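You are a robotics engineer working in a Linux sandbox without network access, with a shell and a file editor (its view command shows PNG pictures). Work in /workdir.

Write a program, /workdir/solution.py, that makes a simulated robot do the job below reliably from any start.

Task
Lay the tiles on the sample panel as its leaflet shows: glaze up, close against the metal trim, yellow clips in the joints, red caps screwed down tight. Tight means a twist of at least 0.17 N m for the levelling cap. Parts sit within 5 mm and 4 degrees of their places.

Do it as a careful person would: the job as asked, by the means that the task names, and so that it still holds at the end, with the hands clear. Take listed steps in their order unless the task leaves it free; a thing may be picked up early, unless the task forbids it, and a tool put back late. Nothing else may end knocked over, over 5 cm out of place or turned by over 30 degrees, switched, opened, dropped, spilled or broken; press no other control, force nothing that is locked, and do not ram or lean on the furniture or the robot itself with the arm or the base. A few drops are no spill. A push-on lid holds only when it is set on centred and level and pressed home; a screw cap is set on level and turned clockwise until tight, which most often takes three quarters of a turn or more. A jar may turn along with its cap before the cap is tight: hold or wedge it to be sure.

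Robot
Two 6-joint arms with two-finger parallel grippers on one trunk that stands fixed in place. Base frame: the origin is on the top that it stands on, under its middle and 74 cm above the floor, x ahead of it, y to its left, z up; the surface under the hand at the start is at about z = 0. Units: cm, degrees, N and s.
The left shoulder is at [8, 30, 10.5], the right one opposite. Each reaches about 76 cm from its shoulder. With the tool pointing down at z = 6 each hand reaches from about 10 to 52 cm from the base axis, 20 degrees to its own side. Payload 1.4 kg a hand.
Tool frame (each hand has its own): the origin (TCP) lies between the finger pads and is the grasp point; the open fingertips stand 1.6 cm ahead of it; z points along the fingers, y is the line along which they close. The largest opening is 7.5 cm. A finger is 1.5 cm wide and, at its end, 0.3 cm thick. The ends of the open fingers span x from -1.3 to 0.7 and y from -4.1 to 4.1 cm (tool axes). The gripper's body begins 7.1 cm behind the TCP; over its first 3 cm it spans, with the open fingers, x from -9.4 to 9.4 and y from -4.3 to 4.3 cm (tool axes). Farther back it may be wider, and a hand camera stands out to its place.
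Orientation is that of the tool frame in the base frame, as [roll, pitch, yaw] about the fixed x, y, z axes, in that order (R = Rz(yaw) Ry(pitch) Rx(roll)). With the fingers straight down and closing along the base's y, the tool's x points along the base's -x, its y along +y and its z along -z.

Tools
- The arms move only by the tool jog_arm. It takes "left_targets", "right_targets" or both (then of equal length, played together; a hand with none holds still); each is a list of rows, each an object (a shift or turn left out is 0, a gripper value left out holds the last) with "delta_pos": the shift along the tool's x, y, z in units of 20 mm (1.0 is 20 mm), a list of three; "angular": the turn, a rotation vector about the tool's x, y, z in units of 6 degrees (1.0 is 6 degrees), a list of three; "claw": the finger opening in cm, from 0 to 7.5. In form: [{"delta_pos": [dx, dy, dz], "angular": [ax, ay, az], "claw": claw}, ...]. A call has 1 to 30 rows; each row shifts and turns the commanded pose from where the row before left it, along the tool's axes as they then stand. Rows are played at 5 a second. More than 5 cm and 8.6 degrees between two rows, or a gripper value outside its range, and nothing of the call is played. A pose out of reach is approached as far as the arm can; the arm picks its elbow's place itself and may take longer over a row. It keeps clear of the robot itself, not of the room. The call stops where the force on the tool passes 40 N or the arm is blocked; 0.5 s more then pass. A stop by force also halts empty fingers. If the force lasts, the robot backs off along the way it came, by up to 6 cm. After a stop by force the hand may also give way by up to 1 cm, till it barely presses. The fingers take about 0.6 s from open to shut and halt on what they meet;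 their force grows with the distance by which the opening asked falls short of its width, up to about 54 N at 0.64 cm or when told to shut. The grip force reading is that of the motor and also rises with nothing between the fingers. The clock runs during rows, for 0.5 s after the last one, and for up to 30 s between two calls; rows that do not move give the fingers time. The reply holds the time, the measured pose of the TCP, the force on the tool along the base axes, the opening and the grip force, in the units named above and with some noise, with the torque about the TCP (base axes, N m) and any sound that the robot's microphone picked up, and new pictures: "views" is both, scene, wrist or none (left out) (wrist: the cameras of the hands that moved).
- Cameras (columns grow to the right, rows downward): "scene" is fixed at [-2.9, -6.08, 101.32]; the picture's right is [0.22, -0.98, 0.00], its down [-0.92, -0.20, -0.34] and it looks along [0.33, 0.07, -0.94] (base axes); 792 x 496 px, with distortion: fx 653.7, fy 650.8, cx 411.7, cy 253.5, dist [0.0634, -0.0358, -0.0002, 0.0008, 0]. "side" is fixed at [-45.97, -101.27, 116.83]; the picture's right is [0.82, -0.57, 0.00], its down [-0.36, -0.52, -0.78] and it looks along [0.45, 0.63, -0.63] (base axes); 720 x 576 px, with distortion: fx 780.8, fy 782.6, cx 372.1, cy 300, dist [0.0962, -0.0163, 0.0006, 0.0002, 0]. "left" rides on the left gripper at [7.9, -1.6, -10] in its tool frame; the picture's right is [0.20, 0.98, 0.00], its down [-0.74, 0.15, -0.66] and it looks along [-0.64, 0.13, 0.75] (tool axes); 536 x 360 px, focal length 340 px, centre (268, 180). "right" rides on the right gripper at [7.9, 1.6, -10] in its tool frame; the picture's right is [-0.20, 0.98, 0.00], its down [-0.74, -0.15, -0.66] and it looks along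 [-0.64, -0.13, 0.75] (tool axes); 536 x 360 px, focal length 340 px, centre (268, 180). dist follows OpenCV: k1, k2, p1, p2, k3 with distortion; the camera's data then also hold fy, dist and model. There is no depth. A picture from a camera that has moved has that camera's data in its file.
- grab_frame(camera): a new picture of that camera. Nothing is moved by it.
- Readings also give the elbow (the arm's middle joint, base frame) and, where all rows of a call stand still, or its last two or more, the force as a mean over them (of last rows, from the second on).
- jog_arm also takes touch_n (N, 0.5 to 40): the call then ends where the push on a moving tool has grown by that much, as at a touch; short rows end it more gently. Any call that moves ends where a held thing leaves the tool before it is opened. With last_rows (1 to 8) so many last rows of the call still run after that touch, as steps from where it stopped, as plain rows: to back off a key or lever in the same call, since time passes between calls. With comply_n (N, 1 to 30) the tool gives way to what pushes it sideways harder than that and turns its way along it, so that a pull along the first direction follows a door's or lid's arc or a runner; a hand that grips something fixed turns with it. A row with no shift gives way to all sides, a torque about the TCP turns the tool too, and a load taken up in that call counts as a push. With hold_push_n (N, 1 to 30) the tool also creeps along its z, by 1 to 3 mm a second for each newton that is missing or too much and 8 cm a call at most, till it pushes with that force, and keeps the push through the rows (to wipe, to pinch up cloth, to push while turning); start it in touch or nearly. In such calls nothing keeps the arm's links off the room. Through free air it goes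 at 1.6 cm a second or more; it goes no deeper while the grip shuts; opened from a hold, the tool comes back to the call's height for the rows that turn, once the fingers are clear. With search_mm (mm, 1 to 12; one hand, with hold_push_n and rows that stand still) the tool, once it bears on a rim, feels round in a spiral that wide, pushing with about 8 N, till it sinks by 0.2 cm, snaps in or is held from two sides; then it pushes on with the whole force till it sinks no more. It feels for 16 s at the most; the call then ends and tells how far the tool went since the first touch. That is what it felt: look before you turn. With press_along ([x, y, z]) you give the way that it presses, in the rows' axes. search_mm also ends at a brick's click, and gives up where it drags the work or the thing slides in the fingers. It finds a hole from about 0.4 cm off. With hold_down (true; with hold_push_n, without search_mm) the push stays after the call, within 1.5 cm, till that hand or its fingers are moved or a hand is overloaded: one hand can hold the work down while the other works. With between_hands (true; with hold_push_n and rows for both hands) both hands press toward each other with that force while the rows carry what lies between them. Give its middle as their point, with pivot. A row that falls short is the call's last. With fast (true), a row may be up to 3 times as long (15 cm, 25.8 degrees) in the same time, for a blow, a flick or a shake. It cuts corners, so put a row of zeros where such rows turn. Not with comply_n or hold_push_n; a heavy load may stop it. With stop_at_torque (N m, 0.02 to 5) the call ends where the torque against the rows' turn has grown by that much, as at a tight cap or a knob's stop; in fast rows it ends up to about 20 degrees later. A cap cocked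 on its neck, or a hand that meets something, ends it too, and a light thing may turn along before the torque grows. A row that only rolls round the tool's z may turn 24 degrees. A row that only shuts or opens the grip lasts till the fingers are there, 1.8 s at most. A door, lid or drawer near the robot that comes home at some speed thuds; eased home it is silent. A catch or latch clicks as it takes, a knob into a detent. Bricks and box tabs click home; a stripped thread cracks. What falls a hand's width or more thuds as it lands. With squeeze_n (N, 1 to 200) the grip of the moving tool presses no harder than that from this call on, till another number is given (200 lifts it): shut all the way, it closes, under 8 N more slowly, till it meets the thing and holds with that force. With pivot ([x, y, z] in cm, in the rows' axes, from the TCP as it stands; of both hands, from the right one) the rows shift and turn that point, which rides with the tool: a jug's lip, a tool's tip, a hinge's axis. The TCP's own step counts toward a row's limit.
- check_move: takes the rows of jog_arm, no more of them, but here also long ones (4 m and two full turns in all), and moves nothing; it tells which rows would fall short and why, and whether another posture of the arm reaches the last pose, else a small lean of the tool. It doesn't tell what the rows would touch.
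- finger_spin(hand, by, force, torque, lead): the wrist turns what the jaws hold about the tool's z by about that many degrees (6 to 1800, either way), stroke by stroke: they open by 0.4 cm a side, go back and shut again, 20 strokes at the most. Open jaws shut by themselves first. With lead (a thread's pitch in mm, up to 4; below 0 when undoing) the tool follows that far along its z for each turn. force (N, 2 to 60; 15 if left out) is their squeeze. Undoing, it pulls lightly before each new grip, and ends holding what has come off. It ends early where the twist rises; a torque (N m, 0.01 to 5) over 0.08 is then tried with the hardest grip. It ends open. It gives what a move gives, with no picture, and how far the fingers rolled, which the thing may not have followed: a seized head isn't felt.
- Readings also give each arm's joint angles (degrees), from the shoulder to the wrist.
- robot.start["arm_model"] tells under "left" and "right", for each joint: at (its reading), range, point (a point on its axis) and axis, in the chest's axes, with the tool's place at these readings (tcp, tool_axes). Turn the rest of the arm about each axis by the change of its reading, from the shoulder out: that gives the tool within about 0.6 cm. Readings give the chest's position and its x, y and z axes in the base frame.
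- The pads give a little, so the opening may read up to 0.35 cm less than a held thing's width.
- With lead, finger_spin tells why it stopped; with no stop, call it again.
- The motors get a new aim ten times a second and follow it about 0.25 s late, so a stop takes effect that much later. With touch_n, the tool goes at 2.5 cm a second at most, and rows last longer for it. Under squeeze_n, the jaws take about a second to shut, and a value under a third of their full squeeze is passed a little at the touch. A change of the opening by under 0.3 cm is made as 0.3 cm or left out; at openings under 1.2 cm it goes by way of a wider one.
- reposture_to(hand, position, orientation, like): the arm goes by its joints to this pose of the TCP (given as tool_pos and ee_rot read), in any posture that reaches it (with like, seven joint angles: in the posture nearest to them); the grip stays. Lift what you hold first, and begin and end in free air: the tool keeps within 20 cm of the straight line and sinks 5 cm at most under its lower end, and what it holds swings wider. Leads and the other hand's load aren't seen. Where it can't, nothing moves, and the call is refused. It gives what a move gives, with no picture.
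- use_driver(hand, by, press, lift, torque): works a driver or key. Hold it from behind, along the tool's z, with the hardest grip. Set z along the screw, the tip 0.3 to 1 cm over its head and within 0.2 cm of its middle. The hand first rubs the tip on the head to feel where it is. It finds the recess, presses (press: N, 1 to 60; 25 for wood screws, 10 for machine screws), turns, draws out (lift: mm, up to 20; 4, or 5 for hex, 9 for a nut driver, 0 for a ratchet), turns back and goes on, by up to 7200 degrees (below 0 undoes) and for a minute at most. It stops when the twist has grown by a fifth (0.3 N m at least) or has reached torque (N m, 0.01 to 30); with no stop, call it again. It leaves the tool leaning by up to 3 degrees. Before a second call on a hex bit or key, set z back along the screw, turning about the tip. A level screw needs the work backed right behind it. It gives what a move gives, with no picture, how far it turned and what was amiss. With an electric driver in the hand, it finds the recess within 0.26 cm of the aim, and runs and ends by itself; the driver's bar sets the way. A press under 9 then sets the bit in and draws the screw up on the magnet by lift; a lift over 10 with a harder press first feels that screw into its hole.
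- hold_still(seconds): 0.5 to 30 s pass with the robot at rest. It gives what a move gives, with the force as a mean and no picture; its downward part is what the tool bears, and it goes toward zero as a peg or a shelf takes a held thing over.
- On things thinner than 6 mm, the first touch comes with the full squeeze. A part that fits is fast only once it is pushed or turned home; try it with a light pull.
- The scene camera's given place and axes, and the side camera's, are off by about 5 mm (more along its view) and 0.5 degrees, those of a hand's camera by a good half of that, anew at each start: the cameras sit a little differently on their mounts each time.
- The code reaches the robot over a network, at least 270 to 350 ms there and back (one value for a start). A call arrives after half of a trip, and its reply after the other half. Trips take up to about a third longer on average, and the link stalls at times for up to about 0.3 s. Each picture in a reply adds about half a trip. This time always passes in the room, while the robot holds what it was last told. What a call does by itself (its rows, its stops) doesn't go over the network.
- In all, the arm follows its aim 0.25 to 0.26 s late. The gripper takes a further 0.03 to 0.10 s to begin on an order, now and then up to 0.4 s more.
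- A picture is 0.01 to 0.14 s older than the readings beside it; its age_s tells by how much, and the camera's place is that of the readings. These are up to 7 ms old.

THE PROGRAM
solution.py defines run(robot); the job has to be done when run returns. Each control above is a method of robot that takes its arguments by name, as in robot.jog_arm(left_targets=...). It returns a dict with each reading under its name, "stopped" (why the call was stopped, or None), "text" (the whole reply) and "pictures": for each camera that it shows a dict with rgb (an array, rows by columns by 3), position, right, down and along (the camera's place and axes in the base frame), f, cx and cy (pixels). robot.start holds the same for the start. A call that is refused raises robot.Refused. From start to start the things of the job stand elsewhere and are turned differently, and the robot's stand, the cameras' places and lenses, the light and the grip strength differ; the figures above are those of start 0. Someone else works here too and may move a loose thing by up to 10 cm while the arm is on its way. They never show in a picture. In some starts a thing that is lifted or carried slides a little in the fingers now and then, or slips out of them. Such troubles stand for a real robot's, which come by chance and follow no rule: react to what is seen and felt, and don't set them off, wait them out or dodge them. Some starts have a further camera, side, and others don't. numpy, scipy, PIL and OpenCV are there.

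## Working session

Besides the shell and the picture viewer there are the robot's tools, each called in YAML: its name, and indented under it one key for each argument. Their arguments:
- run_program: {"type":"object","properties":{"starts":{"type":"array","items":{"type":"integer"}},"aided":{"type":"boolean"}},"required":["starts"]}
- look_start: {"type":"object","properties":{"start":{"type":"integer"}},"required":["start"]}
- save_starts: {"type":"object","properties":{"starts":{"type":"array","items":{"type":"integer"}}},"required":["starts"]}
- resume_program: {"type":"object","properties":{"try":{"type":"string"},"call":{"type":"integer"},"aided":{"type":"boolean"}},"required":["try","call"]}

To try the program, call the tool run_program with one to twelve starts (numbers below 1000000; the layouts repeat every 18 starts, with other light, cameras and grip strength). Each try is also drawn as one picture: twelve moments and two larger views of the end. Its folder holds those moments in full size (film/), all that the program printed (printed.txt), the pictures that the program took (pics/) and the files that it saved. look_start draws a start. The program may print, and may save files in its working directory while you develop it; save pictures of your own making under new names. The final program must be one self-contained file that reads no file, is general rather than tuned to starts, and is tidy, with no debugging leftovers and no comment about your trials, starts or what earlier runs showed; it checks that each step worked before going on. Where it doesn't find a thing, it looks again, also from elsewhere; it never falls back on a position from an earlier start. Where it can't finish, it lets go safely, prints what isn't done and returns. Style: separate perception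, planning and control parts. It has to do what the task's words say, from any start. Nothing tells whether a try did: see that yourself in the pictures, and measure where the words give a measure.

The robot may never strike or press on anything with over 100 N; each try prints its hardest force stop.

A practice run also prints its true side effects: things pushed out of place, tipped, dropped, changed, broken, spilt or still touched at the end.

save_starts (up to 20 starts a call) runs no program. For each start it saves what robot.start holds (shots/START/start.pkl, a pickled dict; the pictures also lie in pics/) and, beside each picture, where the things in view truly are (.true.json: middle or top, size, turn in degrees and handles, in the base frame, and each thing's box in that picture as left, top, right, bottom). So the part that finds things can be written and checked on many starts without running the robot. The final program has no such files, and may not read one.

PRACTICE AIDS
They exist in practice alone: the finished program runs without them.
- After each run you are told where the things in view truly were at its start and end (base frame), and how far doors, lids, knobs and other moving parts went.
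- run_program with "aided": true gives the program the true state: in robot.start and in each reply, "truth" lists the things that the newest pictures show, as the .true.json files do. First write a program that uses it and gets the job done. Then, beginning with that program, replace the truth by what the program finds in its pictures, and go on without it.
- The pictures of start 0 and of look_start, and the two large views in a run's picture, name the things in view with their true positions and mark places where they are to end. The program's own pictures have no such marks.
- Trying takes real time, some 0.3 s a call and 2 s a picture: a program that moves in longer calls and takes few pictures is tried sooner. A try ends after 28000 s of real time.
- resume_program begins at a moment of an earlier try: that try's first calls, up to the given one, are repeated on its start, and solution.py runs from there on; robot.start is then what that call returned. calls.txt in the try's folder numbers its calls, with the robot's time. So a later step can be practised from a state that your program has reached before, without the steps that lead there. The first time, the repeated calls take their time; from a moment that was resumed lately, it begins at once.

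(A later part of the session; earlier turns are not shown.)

```bash
cd /workdir && ls && ls src dev runs && wc -l src/*
```

```text
dev
pics
runs
shots
solution.py
src
start0
dev:
ba.py
ba0.pkl
ba1.pkl
ba2.py
base0.py
build.py
crop.py
ed.py
edge_rows.pkl
fing.pkl
fing.py
fing2.py
g.py
h.py
hook.py
jl.py
kfit.py
kfit2.py
kin.py
l15.png
leaf.py
leafs.png
lg.sh
lib.py
m.png
m2.png
mont.py
mont0.png
mont1.png
mont2.png
mt.py
off.py
sh.py
shape.py
shape2.py
t.py
t_blob.py
t_col.py
t_edge.py
t_held.py
t_plan.py
t_scene.py
t_slide.py
t_tile.py
tab.py
tr.py
u.py
x1.py
x2.py
x3.py
zoom.py

runs:
002_start1
003_start0
004_start0
005_start0
006_start0
007_start0
008_start0
009_start0
010_start0
011_start0
012_start0
013_start0
013_start1
014_start0
014_start1
014_start3
015_start0
015_start1
015_start3
016_start0
017_start0
018_start0
019_start0
020_start0

src:
10_geometry.py
20_kit.py
30_vision.py
35_finders.py
40_state.py
50_planning.py
60_control.py
70_job.py
   194 src/10_geometry.py
   109 src/20_kit.py
   330 src/30_vision.py
   230 src/35_finders.py
   434 src/40_state.py
   371 src/50_planning.py
   253 src/60_control.py
   401 src/70_job.py
  2322 total
```

```bash
cd /workdir && cat src/10_geometry.py src/20_kit.py
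```

```text
"""Lays the tiles, levelling clips and caps on the sample panel as its leaflet shows.

Parts: geometry, the kit, perception, state estimation, planning, control, the job.
Lengths are in cm, and a pose is a 4 x 4 matrix in the base frame.
"""
import contextlib
import copy
import functools
import itertools

import cv2
import numpy as np
from scipy.ndimage import gaussian_filter1d

# ======================================================================================
# Geometry
# ======================================================================================

DEG = np.pi / 180
EX, EY, EZ = np.eye(3)
HANDS = ("left", "right")
SIDE = {"left": 1, "right": -1}
inv = np.linalg.inv
norm = np.linalg.norm


def unit(v):
    v = np.asarray(v, float)
    return v / np.maximum(norm(v, axis=-1, keepdims=True), 1e-12)


def rotation(vector):
    return cv2.Rodrigues(np.array(vector, float))[0]


def rotation_vector(matrix):
    skew = 0.5 * (matrix - matrix.T)[[2, 0, 1], [1, 2, 0]]
    sine, cosine = norm(skew), 0.5 * (np.trace(matrix) - 1)
    if cosine < -0.99:
        return cv2.Rodrigues(np.array(matrix, float))[0].ravel()
    return skew * (np.arctan2(sine, cosine) / sine if sine > 1e-12 else 1.0)


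def make_pose(position=(0, 0, 0), turn=np.eye(3)):
    pose = np.eye(4)
    pose[:3, :3], pose[:3, 3] = turn, position
    return pose


def flat_pose(position, yaw=0.0):
    return make_pose(position, rotation(yaw * EZ))


def squared_up(matrix):
    left, _, right = np.linalg.svd(np.asarray(matrix, float))
    return left @ right


def apply(pose, points):
    return np.asarray(points, float) @ pose[:3, :3].T + pose[:3, 3]


def shifted(pose, shift):
    return make_pose(pose[:3, 3] + shift, pose[:3, :3])


def nudged(pose, step):
    """The pose shifted by step[:3] and turned about its own origin by step[3:]."""
    return make_pose(pose[:3, 3] + step[:3], rotation(step[3:]) @ pose[:3, :3])


def step_between(first, second):
    return np.r_[second[:3, 3] - first[:3, 3], rotation_vector(second[:3, :3] @ first[:3, :3].T)]


def between(first, second, share):
    return nudged(first, share * step_between(first, second))


def yaw_of(pose):
    return np.arctan2(pose[1, 0] - pose[0, 1], pose[0, 0] + pose[1, 1])


def tilt_of(pose):
    return np.arccos(np.clip(pose[2, 2], -1, 1))


def turn_onto(first, second):
    """The shortest rotation that takes one direction to another."""
    axis = np.cross(unit(first), unit(second))
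    return rotation(unit(axis) * np.arctan2(norm(axis), unit(first) @ unit(second)))


def turn_about(point, turn):
    return make_pose(point - turn @ point, turn)


def spread(shift, turn):
    """The covariance of a pose from its deviations along and about the three axes."""
    return np.diag(np.r_[np.broadcast_to(shift, 3), np.broadcast_to(turn, 3)] ** 2)


def box(low, high):
    return np.array(list(itertools.product(*zip(low, high))), float)


def ring(radius, height, count=40):
    angles = np.linspace(0, 2 * np.pi, count, endpoint=False)
    return np.c_[radius * np.cos(angles), radius * np.sin(angles), np.full(count, height)]


def along(first, second, count):
    """Points spread along a segment, and its direction at each."""
    first, second = np.array(first, float), np.array(second, float)
    share = (np.arange(count)[:, None] + 0.5) / count
    return first + share * (second - first), np.tile(unit(second - first), (count, 1))


class Chain:
    """The six joints of one arm (angles in radians)."""

    MARGINS = np.array([(6, -6), (6, -6), (28, -8), (3, -3), (12, -12), (4, -4)])

    def __init__(self, start, hand):
        model = start["arm_model"][hand]
        chest = make_pose(start["chest position"], squared_up(np.array(start["chest axes"]).T))
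        self.used = [i for i, axis in enumerate(model["axis"]) if norm(axis) > 0.5]
        self.rest = np.array(model["at"])[self.used] * DEG
        self.low, self.high = ((np.array(model["range"])[self.used] + self.MARGINS) * DEG).T
        self.points = apply(chest, np.array(model["point"])[self.used])
        self.axes = unit(np.array(model["axis"])[self.used]) @ chest[:3, :3].T
        self.tool = chest @ make_pose(model["tcp"], squared_up(np.array(model["tool_axes"]).T))
        self.base = self.points[0]

    def forward(self, angles):
        """The tool's pose, and a point on each joint's axis with that axis."""
        turn, shift = np.eye(3), np.zeros(3)
        points, axes = np.empty((6, 3)), np.empty((6, 3))
        for i in range(6):
            points[i], axes[i] = turn @ self.points[i] + shift, turn @ self.axes[i]
            turn = turn @ rotation(self.axes[i] * (angles[i] - self.rest[i]))
            shift = points[i] - turn @ self.points[i]
        return make_pose(shift, turn) @ self.tool, points, axes

    @staticmethod
    def jacobian(pose, points, axes):
        arm = pose[:3, 3] - points
        sweep = axes[:, [1, 2, 0]] * arm[:, [2, 0, 1]] - axes[:, [2, 0, 1]] * arm[:, [1, 2, 0]]
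        return np.hstack([sweep, axes]).T

    def seed(self, pose):
        reach, rest = pose[:2, 3] - self.base[:2], self.tool[:2, 3] - self.base[:2]
        swing = np.arctan2(reach[1], reach[0]) - np.arctan2(rest[1], rest[0])
        roll = yaw_of(pose @ inv(self.tool)) - swing
        angles = self.rest.copy()
        angles[0] += swing * self.axes[0, 2]
        angles[5] += ((roll + np.pi) % (2 * np.pi) - np.pi) * self.axes[5, 2]
        return angles

    def inverse(self, pose, seed=None):
        """Joint angles for a pose with the elbow up, limits aside; None if it is too far."""
        angles = self.seed(pose) if seed is None else np.array(seed)
        weight = np.array([1, 1, 1, 20, 20, 20.0])
        for _ in range(14):
            now, points, axes = self.forward(angles)
            error = step_between(now, pose) * weight
            if norm(error) < 2e-3:
                return angles
            jacobian = self.jacobian(now, points, axes) * weight[:, None]
            change = np.linalg.solve(jacobian.T @ jacobian + 0.3 * np.eye(6), jacobian.T @ error)
            angles = angles + change * min(1, 0.45 / np.abs(change).max())
            angles[2] = max(angles[2], self.low[2] - 8 * DEG)
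        return None

    def nearest(self, pose, seed):
        """Joint angles within the limits that reach a pose's place, and its turn as far as they can."""
        angles, weight = np.clip(seed, self.low, self.high), np.array([1, 1, 1, 2, 2, 2.0])
        for _ in range(12):
            now, points, axes = self.forward(angles)
            error = step_between(now, pose) * weight
            jacobian = self.jacobian(now, points, axes) * weight[:, None]
            for _ in range(2):
                change = np.linalg.solve(jacobian.T @ jacobian + 0.2 * np.eye(6), jacobian.T @ error)
                jacobian[:, (angles <= self.low) & (change < 0) | (angles >= self.high) & (change > 0)] = 0
            angles = np.clip(angles + change * min(1, 0.3 / max(np.abs(change).max(), 1e-9)), self.low, self.high)
            if np.abs(change).max() < 1e-4:
                break
        return angles

    def slack(self, angles):
        """How far the joint nearest to its limit is from it."""
        return np.minimum(angles - self.low, self.high - angles).min()


# ======================================================================================
# The kit, the leaflet and the gripper
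# ======================================================================================

# The panel's frame: origin under the inner corner of the trim, at the height of the bench,
# x towards the far trim and y towards the left trim.
BOARD_TOP, RACK_TOP, SLAB_TOP, RIB_TOP, TRIM_TOP = 0.9, 1.7, 3.13, 3.43, 4.4
PANEL_LOW, PANEL_HIGH = np.array([-18.6, -31.75, BOARD_TOP]), np.array([1.3, 1.25, SLAB_TOP])
PANEL_MIDDLE = np.r_[(PANEL_LOW + PANEL_HIGH)[:2] / 2, RIB_TOP]
BOARD = np.array([-27.7, -57.25, 0]), np.array([2.3, 26.75, BOARD_TOP])
RACKS, RACK_PLACES = (12.25, -42.75), (-1.1, -9.3, -17.5)
RAILS = [(np.array([-20.5, y - 0.6, 0]), np.array([1.8, y + 0.6, RACK_TOP])) for y in np.add.outer(RACKS, (-5, 5)).ravel()]
TRIMS = (((0, -31.42, SLAB_TOP), (1, 1, TRIM_TOP)), ((-18.07, 0, SLAB_TOP), (1, 1, TRIM_TOP)))
RIB_ENDS, RIB_WIDTH, RIB_PITCH = (-18.07, -0.08), 0.36, 0.75
RIBS = np.concatenate([np.linspace(*group) for group in (
    (-0.28, -3.09, 5), (-6.08, -9.10, 5), (-12.08, -18.40, 8), (-21.39, -24.40, 5), (-27.40, -31.04, 6))])
LANES = (-4.6, -10.6, -19.9, -25.9)

# Each part's frame has its origin in the middle of its underside, with z up.
TILE = np.array([5.0, 15.0, 0.9])
GLAZE_START, GLAZE_ROUNDING = 0.58, 0.05
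TILE_TOP = RIB_TOP + TILE[2]
FOOT = np.array([3.6, 2.4, 0.15])
STEM = np.array([0.2, 1.0, 4.0])
CAP_HEIGHT, SKIRT_RADIUS, SKIRT_RIM, NECK_RADIUS, NECK_START, BORE_RADIUS = 3.0, 1.88, 0.3, 1.25, 1.5, 0.62
STEM_TOP = SLAB_TOP + STEM[2]
THREAD_START, THREAD_PITCH = 5.2, 0.3
JOINT, TRIM_GAP = 0.3, 0.03


def standing(size):
    return np.array([-size[0] / 2, -size[1] / 2, 0]), np.array([size[0] / 2, size[1] / 2, size[2]])


class Kind:
    """A sort of part: its colour, its convex pieces, and the boxes that hide what is behind it."""

    def __init__(self, name, shape, colour, pieces, boxes):
        self.name, self.shape, self.colour, self.pieces, self.boxes = name, shape, colour, pieces, boxes
        self.corners = np.vstack(pieces)
        self.count, self.edge_noise = (3, 2.0) if shape == "tile" else (4, 1.2)
        self.middle = np.array([0, 0, 0.4 * self.corners[:, 2].max()])


GREEN, WHITE = (Kind(f"{colour} tile", "tile", colour, [box(*standing(TILE))], [standing(TILE)])
                for colour in ("green", "white"))
CLIP = Kind("clip", "clip", "yellow", [box(*standing(FOOT)), box(*standing(STEM))], [standing(FOOT), standing(STEM)])
CAP = Kind("cap", "cap", "red",
           [np.vstack([ring(SKIRT_RADIUS, 0), ring(SKIRT_RADIUS, SKIRT_RIM), ring(NECK_RADIUS, NECK_START)]),
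            np.vstack([ring(NECK_RADIUS, NECK_START), ring(NECK_RADIUS, CAP_HEIGHT)])],
           [standing((3.6, 3.6, 1.0)), standing((2.5, 2.5, CAP_HEIGHT))])
KINDS = (GREEN, WHITE, CLIP, CAP)


def footprint(kind):
    """Points spread under a standing part."""
    reach = kind.corners.max(0)
    return np.array([(x, y, 0) for x in np.linspace(-reach[0], reach[0], 5)
                     for y in np.linspace(-reach[1], reach[1], 15 if kind.shape == "tile" else 5)])


class Slot:
    """The place of one part on the panel."""

    def __init__(self, kind, row, column, position, under=None):
        self.kind, self.row, self.column, self.pose = kind, row, column, make_pose(position)
        self.under, self.part, self.done = under, None, False

    def beneath(self):
        return [] if self.under is None else [self.under.part]

    def __str__(self):
        return f"{self.kind.name} of row {self.row + 1}, {HANDS[self.column]}"


def leaflet():
    """The slots in the leaflet's order: chequered rows from the far trim on, each followed
    by the two clips of its joint, and last a cap for each clip."""
    slots, caps = [], []
    for row in range(3):
        x = -TRIM_GAP - TILE[0] / 2 - row * (TILE[0] + JOINT)
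        for column in range(2):
            y = -TRIM_GAP - TILE[1] / 2 - column * (TILE[1] + JOINT)
            slots.append(Slot((GREEN, WHITE)[(row + column) % 2], row, column, (x, y, RIB_TOP)))
        for column in range(2 if row < 2 else 0):
            joint = x - (TILE[0] + JOINT) / 2, LANES[2 * column + row]
            slots.append(Slot(CLIP, row, column, (*joint, SLAB_TOP)))
            caps.append(Slot(CAP, row, column, (*joint, TILE_TOP), under=slots[-1]))
    return slots + caps


# A finger in the tool's frame, y counted outward from its pad: the corners of its outline
# as the hand's camera sees it, and its sections as (z, least x, thickness there, greatest thickness).
FINGERTIP, BLADE, WIDEST = 1.5, 0.66, 7.5
FINGER_OUTLINE = np.array([(-3.74, 0.15, -2.13), (-0.62, -0.01, 1.40), (0.65, 0.02, 1.50),
                           (0.65, 0.29, 1.50), (0.66, 0.77, -1.21), (0.64, 2.07, -4.26)])
FINGER_SECTIONS = ((FINGERTIP, -0.62, 0.3, 0.3), (-1.2, -2.95, 0.5, 0.8), (-2.2, -3.85, 0.6, 1.2),
                   (-5.0, -7.4, 1.8, 2.45), (-7.1, -9.4, 2.6, 2.6))
PALM = (-9.4, -4.3, -10.1), (0.7, 4.3, -7.1)
CAMERA_BODY = (6.5, -3.2, -12.6), (9.6, 3.2, -9.0)


def finger_pieces(opening):
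    """The convex pieces of both fingers."""
    sections = [np.array([(BLADE, 0, z), (BLADE, thick, z), (back, thin, z), (back, 0, z)]) + opening / 2 * EY
                for z, back, thin, thick in FINGER_SECTIONS]
    return [np.vstack(pair) * (1, side, 1) for side in (1, -1) for pair in zip(sections, sections[1:])]
```

```bash
cd /workdir && cat src/30_vision.py
```

```text
# ======================================================================================
# Perception: pictures, edges and model fits
# ======================================================================================

def sample(image, pixels):
    """The image's values at any array of pixel positions; zero outside of it."""
    flat = pixels.reshape(-1, 2).astype(np.float32) - 0.5
    count = len(flat)
    flat = np.vstack([flat, np.zeros((1000 - count % 1000, 2), np.float32)]).reshape(-1, 1000, 2)
    values = cv2.remap(image, np.clip(flat, -9, 9999), None, cv2.INTER_LINEAR)
    return values.reshape((-1,) + image.shape[2:])[:count].reshape(pixels.shape[:-1] + image.shape[2:])


def ramp(values, low, high):
    return np.clip((values - low) / (high - low), 0, 1).astype(np.float32)


class View:
    """One picture, its camera's pose, and the part of it that the gripper leaves free."""

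    def __init__(self, picture, opening=None):
        self.opening = opening
        self.rgb = cv2.GaussianBlur(np.asarray(picture["rgb"], np.float32), (0, 0), 0.6)
        self.focal = np.array([picture["f"], picture.get("fy", picture["f"])])
        self.centre = np.array([picture["cx"], picture["cy"]])
        self.distortion = np.array(picture.get("dist", np.zeros(5)), float)
        axes = np.array([picture["right"], picture["down"], picture["along"]])
        self.pose = make_pose(picture["position"], squared_up(axes.T))
        self.free = np.ones(self.rgb.shape[:2], np.float32)
        self.log = np.log(self.rgb + 8)
        self.channels = {"bright": np.log(self.rgb.mean(2) + 8)}

    def channel(self, name):
        """An image that is high where things have that colour."""
        if name not in self.channels:
            red, green, blue = self.log[..., 0], self.log[..., 1], self.log[..., 2]
            if name == "yellow":
                value = (ramp(green - blue - 1.3 * np.maximum(red - green, 0.15), 0.12, 0.55)
                         * ramp(red - green, -0.15, 0))
            elif name == "red":
                value = ramp(red - green, 0.45, 0.85) * ramp(green - blue, 0.55, 0.35)
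            elif name == "green":
                value = green - red
            else:
                value = blue - 1.5 * np.maximum(green - red + 0.02, 0)
            self.channels[name] = value
        return self.channels[name]

    def project(self, points):
        local = (np.asarray(points, float) - self.pose[:3, 3]) @ self.pose[:3, :3]
        flat = local[..., :2] / np.maximum(local[..., 2:], 0.05)
        if self.distortion.any():
            square = np.minimum((flat ** 2).sum(-1, keepdims=True), 1.5)
            flat = flat * (1 + self.distortion[0] * square + self.distortion[1] * square ** 2)
        return flat * self.focal + self.centre

    def rays(self, pixels):
        seen = flat = (np.asarray(pixels, float) - self.centre) / self.focal
        for _ in range(4 if self.distortion.any() else 0):
            square = (flat ** 2).sum(-1, keepdims=True)
            flat = seen / (1 + self.distortion[0] * square + self.distortion[1] * square ** 2)
        return np.concatenate([flat, np.ones_like(flat[..., :1])], -1) @ self.pose[:3, :3].T

    def on_level(self, pixels, height):
        """Where the pixels' rays meet a level plane."""
        rays = self.rays(pixels)
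        return self.pose[:3, 3] + rays * (height - self.pose[2, 3]) / np.minimum(rays[..., 2:], -1e-3)

    def pixel_grid(self):
        rows, columns = np.indices(self.free.shape)
        return np.dstack([columns, rows]) + 0.5

    def cover(self, pieces, margin=0):
        """The mask of what these convex pieces cover."""
        mask = np.zeros(self.free.shape, np.uint8)
        for piece in pieces:
            pixels = np.clip(self.project(piece) - 0.5, -3000, 3000)
            cv2.fillConvexPoly(mask, cv2.convexHull(np.round(pixels * 8).astype(np.int32)), 1, shift=3)
        if margin:
            mask = cv2.dilate(mask, cv2.getStructuringElement(cv2.MORPH_ELLIPSE, (2 * margin + 1,) * 2))
        return mask > 0

    def mask_gripper(self, tool):
        self.free[self.cover([apply(tool, piece) for piece in finger_pieces(self.opening)], 3)] = 0
        rays = self.rays(self.pixel_grid()) @ tool[:3, :3]
        self.free[np.arctan2(-rays[..., 0], rays[..., 2]) > 58 * DEG] = 0

    def around(self, point, radius):
        """The piece of this view that holds a ball; None if the ball is out of the picture."""
        pixels = self.project(point + box((-radius,) * 3, (radius,) * 3))
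        left, top = np.clip(pixels.min(0), 0, None).astype(int)
        right, bottom = np.minimum(pixels.max(0), self.free.shape[::-1]).astype(int)
        if min(right - left, bottom - top) < 8:
            return None
        piece = copy.copy(self)
        piece.rgb, piece.log, piece.free = (image[top:bottom, left:right] for image in (self.rgb, self.log, self.free))
        piece.channels = {name: image[top:bottom, left:right] for name, image in self.channels.items()}
        piece.centre = self.centre - (left, top)
        return piece

    def shows(self, points):
        return sample(self.free, self.project(points)) > 0.99


def hidden(eye, points, boxes):
    """Which points lie behind or in one of the boxes, each a pose with two corners."""
    behind = np.zeros(len(points), bool)
    for pose, low, high in boxes:
        back = inv(pose)
        start = apply(back, eye)
        way = apply(back, points) - start
        way[np.abs(way) < 1e-9] = 1e-9
        first, second = (np.asarray(low) - start) / way, (np.asarray(high) - start) / way
        enter, leave = np.minimum(first, second).max(1), np.maximum(first, second).min(1)
        behind |= (enter < leave) & (enter < 0.998) & (leave > 0)
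    return behind


def outline(view, pose, pieces, spacing=4.0):
    """Points on the outline of a body made of convex pieces, with the body to their left."""
    pixels = [view.project(apply(pose, piece)) for piece in pieces]
    hulls = [cv2.convexHull(p.astype(np.float32), clockwise=True, returnPoints=False).ravel() for p in pixels]
    points, directions = [], []
    for i, (piece, seen, hull) in enumerate(zip(pieces, pixels, hulls)):
        following = np.roll(hull, -1)
        ends = np.r_[0, np.cumsum(norm(seen[following] - seen[hull], axis=1))]
        marks = np.arange(spacing / 2, ends[-1], max(spacing, ends[-1] / 200))
        side = np.searchsorted(ends, marks) - 1
        share = ((marks - ends[side]) / (ends[side + 1] - ends[side]))[:, None]
        first, second = piece[hull[side]], piece[following[side]]
        here = first + share * (second - first)
        way = unit(seen[following[side]] - seen[hull[side]])
        outside = view.project(apply(pose, here)) + 1.5 * way[:, ::-1] * (-1, 1)
        keep = np.ones(len(here), bool)
        for j, (other, other_hull) in enumerate(zip(pixels, hulls)):
            if j != i:
                corners = other[other_hull]
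                way, offsets = np.roll(corners, -1, 0) - corners, outside[:, None] - corners
                keep &= (offsets[..., 0] * way[:, 1] - offsets[..., 1] * way[:, 0]).min(1) < 0
        points.append(here[keep])
        directions.append(unit(second - first)[keep])
    return np.vstack(points), np.vstack(directions)


def edge_axes(view, points, directions):
    """The pixels of points on edges, with the edges' tangents and their normals to the left."""
    pixels = view.project(points)
    tangent = unit(view.project(points + 0.01 * directions) - pixels)
    return pixels, tangent, tangent[:, ::-1] * (1, -1)


def find_edges(view, points, directions, cue, reach):
    """Seeks an edge across each point, within reach pixels. The cue's channel rises to the
    left of the direction; "any" takes every change of colour. Gives which points could be
    looked at, which of them have an edge, the edges' pixels, and their normals."""
    pixels, tangent, normal = edge_axes(view, points, directions)
    offsets = np.arange(-np.ceil(reach) - 1.5, np.ceil(reach) + 1.6, 0.5)
    grid = (pixels[:, None, None] + offsets[:, None, None] * normal[:, None, None]
            + np.array([-1.2, 0, 1.2])[:, None] * tangent[:, None, None])
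    free = (sample(view.free, grid) > 0.99).all(2)
    free = free[:, 2:] & free[:, :-2]
    offsets = offsets[1:-1]
    looked = free[:, np.abs(offsets) <= 1.5].all(1)
    colours = sample(view.rgb, grid).mean(2)
    change = norm(colours[:, 2:] - colours[:, :-2], axis=2)
    if cue == "any":
        strength, least = change / (colours[:, 1:-1].mean(2) + 8), 0.035
    else:
        profile = sample(view.channel(cue), grid).mean(2)
        strength, least = profile[:, 2:] - profile[:, :-2], 0.08 if cue in ("yellow", "red") else 0.018
    strength = strength * free
    rows, last = np.arange(len(points)), len(offsets) - 2
    best = np.clip((strength * np.exp(-0.5 * (offsets / reach) ** 2)).argmax(1), 1, last)
    found = looked & (strength[rows, best] > least)
    if cue in ("bright", "white", "green"):
        level = colours[..., 1] - colours[..., 0] if cue == "green" else np.exp(profile)
        change = level[:, 2:] - level[:, :-2]
    for _ in range(3):
        before, here, after = (change[rows, best + k] for k in (-1, 0, 1))
        best = np.clip(best + (after > np.maximum(here, before)) - (before > np.maximum(here, after)), 1, last)
    before, here, after = (change[rows, best + k] for k in (-1, 0, 1))
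    found &= (here >= before) & (here >= after) & free[rows, best]
    distance = offsets[best] + np.clip(0.25 * (before - after) / np.minimum(before - 2 * here + after, -1e-9), -1, 1)
    return looked, found, pixels + distance[:, None] * normal, normal


class Fit:
    """A fitted pose with its covariance, and how many of the edges looked for agree with it."""

    def __init__(self, pose, covariance, agreed, looked):
        self.pose, self.covariance, self.agreed, self.looked = pose, covariance, agreed, looked
        self.share, self.merit = agreed / max(looked, 1), 3 * agreed - 2 * looked


def fit_edges(views, edges, prior, covariance, blockers=(), start=None, reaches=(6, 4, 3, 2, 2), noise=1.0):
    """Fits a body's pose to the views. edges(view, pose) lists its (points, directions, cue)."""
    pose = prior if start is None else start
    stiffness = information = inv(covariance)
    agreed = looked = 0
    for reach in reaches:
        matches, looked = [], 0
        for view in views:
            for points, directions, cue in edges(view, pose):
                placed = apply(pose, points)
                keep = view.shows(placed) & ~hidden(view.pose[:3, 3], placed, blockers)
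                if keep.any():
                    seen, found, pixels, normals = find_edges(
                        view, placed[keep], directions[keep] @ pose[:3, :3].T, cue, reach)
                    matches.append((view, points[keep][found], pixels[found], normals[found]))
                    looked += seen.sum()
        for _ in range(3):
            information, pull, agreed = stiffness.copy(), stiffness @ step_between(pose, prior), 0
            for view, points, pixels, normals in matches:
                placed = apply(pose, points)
                here = view.project(placed)
                errors = ((pixels - here) * normals).sum(1)
                slope = np.stack([((view.project(placed + 1e-3 * axis) - here) * normals).sum(1) / 1e-3
                                  for axis in np.eye(3)], 1)
                jacobian = np.hstack([slope, np.cross(placed - pose[:3, 3], slope)])
                weights = 1 / (1 + (errors / (0.35 * max(reach, 2 * noise))) ** 2) ** 1.5 / noise ** 2
                information += jacobian.T @ (jacobian * weights[:, None])
                pull += jacobian.T @ (weights * errors)
                agreed += (np.abs(errors) < 0.9 * max(1.0, noise)).sum()
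            pose = nudged(pose, np.linalg.solve(information, pull))
    return Fit(pose, inv(information), int(agreed), int(looked))


def step_grid(*ranges):
    """All steps whose six components come from these (largest, spacing) pairs; None keeps one at 0."""
    values = [np.arange(-round(r[0] / r[1]), round(r[0] / r[1]) + 1) * r[1] if r else [0.0] for r in ranges]
    return np.stack(np.meshgrid(*values), -1).reshape(-1, 6)


def search_edges(view, edges, pose, steps, blockers=(), span=2.5):
    """The pose, one of these steps away, with the most contrast across the body's edges."""
    score = -1e-3 * norm(steps, axis=1)
    for points, directions, cue in edges(view, pose):
        placed = apply(pose, points)
        keep = ~hidden(view.pose[:3, 3], placed, blockers)
        if cue == "any" or not keep.any():
            continue
        normal = edge_axes(view, placed[keep], directions[keep] @ pose[:3, :3].T)[2]
        pixels = view.project(placed[keep] + steps[:, None, :3] + np.cross(steps[:, None, 3:], placed[keep] - pose[:3, 3]))
        inner, outer = pixels + span * normal, pixels - span * normal
        contrast = np.clip(sample(view.channel(cue), inner) - sample(view.channel(cue), outer), -0.1, 0.3)
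        score += (contrast * (sample(view.free, inner) * sample(view.free, outer) > 0.99)).sum(1)
    return nudged(pose, steps[score.argmax()])


def joined(segments):
    points, directions = zip(*(along(*segment) for segment in segments))
    return np.vstack(points), np.vstack(directions)


def circle_edge(radius, height, count):
    points = ring(radius, height, count)
    return points, unit(np.cross(EZ, points * (1, 1, 0)))


def rib_segments():
    half = RIB_WIDTH / 2
    for y in RIBS:
        yield (-17.9, y - half, RIB_TOP), (-0.5, y - half, RIB_TOP), 14
        yield (-0.5, y + half, RIB_TOP), (-17.9, y + half, RIB_TOP), 14
        yield (RIB_ENDS[0], y + 0.1, RIB_TOP), (RIB_ENDS[0], y - 0.1, RIB_TOP), 1
        yield (RIB_ENDS[1], y - 0.1, RIB_TOP), (RIB_ENDS[1], y + 0.1, RIB_TOP), 1


RIB_EDGES = joined(rib_segments())
RIM_EDGES = joined([
    ((0, -0.5, TRIM_TOP), (0, -31, TRIM_TOP), 40), ((1, 0.5, TRIM_TOP), (1, -31, TRIM_TOP), 40),
    ((-0.5, 0, TRIM_TOP), (-17.6, 0, TRIM_TOP), 25), ((0.5, 1, TRIM_TOP), (-17.6, 1, TRIM_TOP), 25),
    ((PANEL_LOW[0], 0.5, SLAB_TOP), (PANEL_LOW[0], -31.3, SLAB_TOP), 40),
    ((-18.2, PANEL_LOW[1], SLAB_TOP), (0.5, PANEL_LOW[1], SLAB_TOP), 25),
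    ((-18.07, 0.2, TRIM_TOP), (-18.07, 0.8, TRIM_TOP), 2), ((0.2, -31.42, TRIM_TOP), (0.8, -31.42, TRIM_TOP), 2)])
CROSS_RIMS = joined([((x, -0.5, z), (x, -31, z), 40) for x, z in (
    (0, TRIM_TOP), (1, TRIM_TOP), (0, SLAB_TOP), (PANEL_LOW[0], SLAB_TOP), (PANEL_LOW[0], BOARD_TOP))])[0]


def panel_edges(view, pose):
    points, directions = RIB_EDGES
    placed = apply(pose, points)
    pixels, _, normal = edge_axes(view, placed, directions @ pose[:3, :3].T)
    across = view.project(placed + RIB_WIDTH * np.cross(EZ, directions) @ pose[:3, :3].T) - pixels
    wide = np.abs((across * normal).sum(1)) > 2.8
    return [(points[wide], directions[wide], "bright"), (*RIM_EDGES, "any")]


def tile_edges(view, pose, colour, blockers):
    """The rim of the glaze: on a side that the camera faces, where it meets the brown body."""
    eye, edges = view.pose[:3, 3], []
    corners = np.array([(1, -1, 0), (1, 1, 0), (-1, 1, 0), (-1, -1, 0)]) * TILE / 2
    for first, second, count in zip(corners, np.roll(corners, -1, 0), (44, 16, 44, 16)):
        points, directions = along(first + 0.03 * (second - first), second + 0.03 * (first - second), count)
        outward = np.cross(directions[0], EZ)
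        top, seam = points + TILE[2] * EZ - GLAZE_ROUNDING * outward, points + GLAZE_START * EZ
        facing = unit(apply(inv(pose), eye) - top) @ outward > (0.1 if colour == "green" else 0.45)
        open_side = ~hidden(eye, apply(pose, seam + 0.7 * outward), blockers) & facing
        edges.append((top[~open_side], directions[~open_side], colour))
        edges.append((seam[open_side], directions[open_side], "green"))
    return edges


def part_edges(kind, blockers=()):
    def edges(view, pose):
        if kind.shape == "tile":
            return tile_edges(view, pose, kind.colour, blockers)
        found = [(*outline(view, pose, kind.pieces, 3.0), kind.colour)]
        if kind is CAP and unit(view.pose[:3, 3] - apply(pose, CAP_HEIGHT * EZ)) @ pose[:3, 2] > 0.35:
            points, directions = circle_edge(BORE_RADIUS, CAP_HEIGHT, 20)
            found.append((points, -directions, "bright"))
        return found
    return edges


def fit_part(view, kind, prior, covariance, blockers=(), start=None, reach=7):
    return fit_edges([view], part_edges(kind, blockers), prior, covariance, blockers, start,
                     [*range(reach, 2, -2), 3, 2.5], kind.edge_noise)


def finger_edges(view, _):
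    segments = []
    for side in (1, -1):
        corners = (FINGER_OUTLINE + view.opening / 2 * EY) * (1, side, 1)
        for first, second, count, trim in zip(corners, corners[1:], (16, 6, 1, 10, 12), (0.08, 0.15, 0.3, 0.1, 0.1)):
            ends = first + trim * (second - first), second + trim * (first - second)
            segments.append((*ends[::side], count))
    return [(*joined(segments), "bright")]
```

```bash
cd /workdir && cat src/35_finders.py
```

```text
# ======================================================================================
# Perception: finding things without a close guess
# ======================================================================================

def camera_mount(views):
    """Where a hand's camera sits in the tool's frame, from its views of the fingers.
    The views' pose is the camera's nominal place."""
    start = search_edges(views[-1], finger_edges, np.eye(4), step_grid(*[(0.8, 0.08)] * 3, None, None, None), span=2)
    fit = fit_edges(views, finger_edges, np.eye(4), spread(0.25, 0.25 * DEG), start=start,
                    reaches=(5, 4, 3, 2, 2), noise=0.6)
    return inv(fit.pose) @ views[-1].pose if fit.share > 0.6 else None


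def search_panel(view, pose, covered):
    """The panel's pose in a hand's view when the guess is centimetres and degrees off. The
    ribs' vanishing point gives their direction, and their pattern the place across them."""
    camera, light = inv(pose) @ view.pose, view.channel("bright")
    rays = view.rays(view.pixel_grid()) @ view.pose[:3, :3]

    def on_ribs():
        ways = rays @ camera[:3, :3].T
        spots = camera[:3, 3] + ways * (RIB_TOP - camera[2, 3]) / np.minimum(ways[..., 2:], -1e-3)
        return ((spots[..., :2] > (-17.2, -33)) & (spots[..., :2] < (-1, 2))).all(2) & (view.free > 0) & ~covered

    smooth = cv2.GaussianBlur(light, (0, 0), 1)
    across, down = cv2.Sobel(smooth, cv2.CV_32F, 1, 0) / 8, cv2.Sobel(smooth, cv2.CV_32F, 0, 1) / 8
    xx, xy, yy = (cv2.GaussianBlur(image, (0, 0), 2.5) for image in (across * across, across * down, down * down))
    lined = on_ribs() & (np.hypot(xx - yy, 2 * xy) > np.maximum(1e-4, 0.8 * (xx + yy)))
    if lined.sum() < 1500:
        return None
    slant = 0.5 * np.arctan2(2 * xy, xx - yy)[lined]
    planes = unit(np.cross(rays[lined], np.c_[-np.sin(slant), np.cos(slant), 0 * slant]))
    direction = camera[0, :3]
    for width in (0.1, 0.07, 0.04, 0.02, 0.02, 0.01, 0.01):
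        weights = 1 / (1 + (planes @ direction / width) ** 2) ** 2
        least = np.linalg.eigh((planes * weights[:, None]).T @ planes)[1][:, 0]
        direction = least * np.sign(least @ direction)
    pivot = apply(camera, 12.7 * EZ)
    camera = turn_about(pivot, turn_onto(camera[:3, :3] @ direction, EX)) @ camera

    def bearing_bin(y, depth):
        return np.clip((np.arctan2(y, depth) + 1.6) * 1000, 0, 3199).astype(int)

    ribbed = on_ribs()
    ways = rays[ribbed] @ camera[:3, :3].T
    bins = bearing_bin(ways[:, 1], -ways[:, 2])
    counts = gaussian_filter1d(np.bincount(bins, minlength=3200).astype(float), 1.5)
    profile = gaussian_filter1d(np.bincount(bins, light[ribbed], 3200), 1.5) / np.maximum(counts, 1e-6)
    lines = np.r_[RIBS, np.add.outer(LANES, (-0.7, 0, 0.7)).ravel()] + np.array([0, -0.5, 0.5])[:, None] * RIB_PITCH
    shifts = step_grid(None, (3.2, 0.08), (1.6, 0.12), None, None, None)[:, :3]
    choices = []
    for roll in np.arange(-7, 7.1, 0.5) * DEG:
        turned = turn_about(pivot, rotation(roll * EX)) @ camera
        eyes = (turned[:3, 3] + shifts)[:, None, None]
        bins = np.clip(bearing_bin(lines - eyes[..., 1], eyes[..., 2] - RIB_TOP) - round(roll * 1000), 0, 3199)
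        seen, rises = (counts[bins] > 3).all(1), profile[bins[:, :1]] - profile[bins[:, 1:]]
        score = ((np.clip(rises.min(1), -0.1, 0.1) * seen)[:, :len(RIBS)].sum(1)
                 - (np.clip(np.abs(rises).sum(1), 0, 0.1) * seen)[:, len(RIBS):].sum(1))
        choices.append((score.max(), shifted(turned, shifts[score.argmax()])))
    return view.pose @ inv(max(choices, key=lambda choice: choice[0])[1])


def slide_scores(view, pose, slides, blockers):
    """How well the ribs' ends and the rims across the ribs show with the panel slid along its ribs."""
    light, eye, score = view.channel("bright"), view.pose[:3, 3], np.zeros(len(slides))
    for end, inward in zip(RIB_ENDS, (0.25, -0.25)):
        inside_out, beside = end + np.array([inward, -inward]), np.array([0, -0.5, 0.5]) * RIB_PITCH
        points = np.stack(np.broadcast_arrays(inside_out[:, None, None], RIBS + beside[:, None], RIB_TOP), -1)
        pixels = view.project(apply(pose, points + slides[:, None, None, None, None] * EX))
        values = sample(light, pixels)
        ridges = np.clip((values[:, :, :1] - values[:, :, 1:]).min(2), 0, 0.1)
        shown = (sample(view.free, pixels) > 0.99).all((1, 2)) & ~hidden(eye, apply(pose, points[0, 0]), blockers)
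        score += 10 * ((ridges[:, 0] - ridges[:, 1]) * shown).sum(1)
    rims = apply(pose, CROSS_RIMS[~hidden(eye, apply(pose, CROSS_RIMS + (-0.02, 0, 0.02)), blockers)])
    if len(rims):
        normals = edge_axes(view, rims, pose[:3, 1])[2]
        pixels = view.project(rims + slides[:, None, None] * pose[:3, 0])
        first, second = pixels + 1.3 * normals, pixels - 1.3 * normals
        shown = sample(view.free, first) * sample(view.free, second) > 0.99
        score += 4 * (np.minimum(np.abs(sample(light, first) - sample(light, second)), 0.12) * shown).sum(1)
    return gaussian_filter1d(score, 1.5)


def resting_turns(kind):
    """The ways in which a clip or a cap may stand, lean or lie."""
    headings = np.arange(0, 360, 15) * DEG
    leans = [rotation(22 * DEG * np.array([np.cos(a), np.sin(a), 0])) for a in headings[::3]]
    if kind is CAP:
        return ([np.eye(3), rotation(np.pi * EX)] + leans
                + [rotation(a * EZ) @ rotation(tilt * DEG * EX) for a in headings for tilt in (60, 102)])
    return ([rotation(a * EZ) @ lean for a in headings[:12] for lean in [np.eye(3)] + leans]
            + [rotation(a * EZ) @ rotation(lying * DEG) for a in headings for lying in (100 * EX, 113 * EY)])


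def resting_pose(kind, turn, middle, level):
    """The pose with that turn whose middle is over a point and whose lowest point is at a level."""
    return make_pose(np.r_[(middle - turn @ kind.middle)[:2], level - (kind.corners @ turn[2]).min()], turn)


def colour_mask(view, kind):
    mask = (view.channel(kind.colour) * view.free > 0.5).astype(np.uint8)
    return cv2.morphologyEx(mask, cv2.MORPH_CLOSE, np.ones((3, 3), np.uint8)) > 0


def silhouette(view, kind, pose, margin=0):
    return view.cover([apply(pose, piece) for piece in kind.pieces], margin) & (view.free > 0)


def overlap(first, second):
    return (first & second).sum() / max((first | second).sum(), 1)


def centre_of(mask):
    moments = cv2.moments(mask.astype(np.uint8), True)
    return np.array([moments["m10"], moments["m01"]]) / max(moments["m00"], 1) + 0.5


def blobs(view, mask, height):
    """The mask's patches as (a pixel of it, its place at that height, the area that it covers there)."""
    count, labels, stats, centres = cv2.connectedComponentsWithStats(mask.astype(np.uint8))
    for label in np.flatnonzero(stats[:, cv2.CC_STAT_AREA] >= 30):
        if label:
            place = view.on_level(centres[label] + 0.5, height)
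            depth = (place - view.pose[:3, 3]) @ view.pose[:3, 2]
            slant = depth / norm(place - view.pose[:3, 3])
            area = stats[label, cv2.CC_STAT_AREA] * (depth / view.focal[0]) ** 2 * slant
            yield labels == label, place, area


def fit_blob(view, kind, patch, level, blockers):
    """The pose in which a clip or a cap best explains a patch of its colour, and how well."""
    height = level + kind.middle[2]
    middle = view.on_level(centre_of(patch), height)
    piece = view.around(middle, 4.2)
    if piece is None:
        return None, 0.0
    left, top = np.round(view.centre - piece.centre).astype(int)
    patch = patch[top:, left:][:piece.free.shape[0], :piece.free.shape[1]]
    guesses = []
    for turn in resting_turns(kind):
        pose = resting_pose(kind, turn, middle, level)
        for _ in range(2):
            shape = silhouette(piece, kind, pose)
            if shape.any():
                pose = shifted(pose, middle - piece.on_level(centre_of(shape), height))
        guesses.append((overlap(silhouette(piece, kind, pose), patch), pose))
    guesses.sort(key=lambda guess: -guess[0])
    fits = [fit_part(piece, kind, pose, spread((1, 1, 0.6), 15 * DEG), blockers, reach=9) for _, pose in guesses[:6]]
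    scores = [overlap(silhouette(piece, kind, fit.pose), patch) + 0.3 * fit.share for fit in fits]
    return fits[int(np.argmax(scores))], max(scores) / 1.3


class TopView:
    """A level plane of the bench as the scene camera sees it, drawn from straight above."""

    STEP, SIZE, MIDDLE = 0.25, 560, np.array([30.0, 5.0])

    def __init__(self, view, height):
        cells = np.moveaxis(np.indices((self.SIZE, self.SIZE)), 0, -1)
        self.places = self.MIDDLE + (cells - (self.SIZE - 1) / 2) * self.STEP
        self.pixels = view.project(np.dstack([self.places, np.full(cells.shape[:2], height)]))
        self.height = height

    def mean(self, image, size, offset=(0, 0)):
        """At each cell, the mean over a rectangle that lies at an offset from it."""
        rows, columns = np.maximum(1, np.round(np.array(size) / self.STEP)).astype(int) | 1
        return np.roll(cv2.blur(image, (columns, rows)), -np.round(np.array(offset) / self.STEP).astype(int), (0, 1))

    def best(self, images, score, yaws):
        """For each cell the best score over the yaws, and that yaw. score takes the images,
        turned so that a thing with the yaw lies along their axes."""
        flat = [sample(image, self.pixels) for image in images]
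        middle, size = ((self.SIZE - 1) / 2,) * 2, (self.SIZE,) * 2
        scores = []
        for yaw in yaws:
            turn = cv2.getRotationMatrix2D(middle, -yaw / DEG, 1)
            turned = score(*(cv2.warpAffine(image, turn, size) for image in flat))
            scores.append(cv2.warpAffine(turned, turn, size, flags=cv2.INTER_LINEAR | cv2.WARP_INVERSE_MAP))
        return np.max(scores, 0), np.asarray(yaws)[np.argmax(scores, 0)]

    def sides(self, image, free, size, limits):
        """For a rectangle at each cell, how much the image rises inward across each of its four sides."""
        rises = []
        for axis in (0, 1):
            rise = np.clip(np.roll(image, 2, axis) - np.roll(image, -2, axis), -limits[1], limits[1])
            rise *= np.roll(free, 2, axis) * np.roll(free, -2, axis) > 0.99
            length = np.roll((0, 0.9 * size[1 - axis]), axis)
            for sign in (1, -1):
                offset = np.roll((sign * size[axis] / 2, 0), axis)
                rises.append(self.mean(np.clip(sign * rise, *limits), length, offset))
        return np.array(rises)

    def pose_at(self, score, yaws, level):
        cell = np.unravel_index(score.argmax(), score.shape)
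        return flat_pose(np.r_[self.places[cell], level], yaws[cell]), score[cell]


def find_panel(view):
    """The panel's pose in the scene picture: a grey, ribbed rectangle on the wooden board."""
    top, size = TopView(view, SLAB_TOP), (PANEL_HIGH - PANEL_LOW)[:2]

    def score(grey, light, free):
        slopes = [np.minimum(np.abs(np.roll(light, 1, axis) - light), 0.08) * (free > 0.99) for axis in (0, 1)]
        return top.sides(grey, free, size, (-0.1, 0.3)).mean(0) + 6 * top.mean(slopes[1] - slopes[0], size - 2)

    images = view.log[..., 2] - view.log[..., 0], view.channel("bright"), view.free
    middle, quality = top.pose_at(*top.best(images, score, np.arange(-40, 40.1, 1.25) * DEG), 0.0)
    return middle @ make_pose(-PANEL_MIDDLE * (1, 1, 0)), quality


def find_tiles(view, kind, allowed):
    """Poses of this colour's tiles in the scene picture, best first. allowed tells where to look."""
    top = TopView(view, RACK_TOP + TILE[2])
    tint = view.channel("green")

    def score(colour, green, free):
        rises = top.sides(colour, free, TILE, (-0.1, 0.35))
        inside = top.mean(green, 0.7 * TILE[:2])
        return (rises.min(0) + rises.mean(0)) / 2 * ((inside > 0.12) == (kind is GREEN))

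    scores, yaws = top.best((view.channel(kind.colour), tint, view.free), score, np.arange(-90, 90, 3) * DEG)
    scores *= allowed(top.places)
    while True:
        pose, quality = top.pose_at(scores, yaws, RACK_TOP)
        if quality < 0.17:
            return
        yield pose
        scores *= (np.abs((top.places - pose[:2, 3]) @ pose[:2, :2]) > (3.5, 9)).any(2)
```

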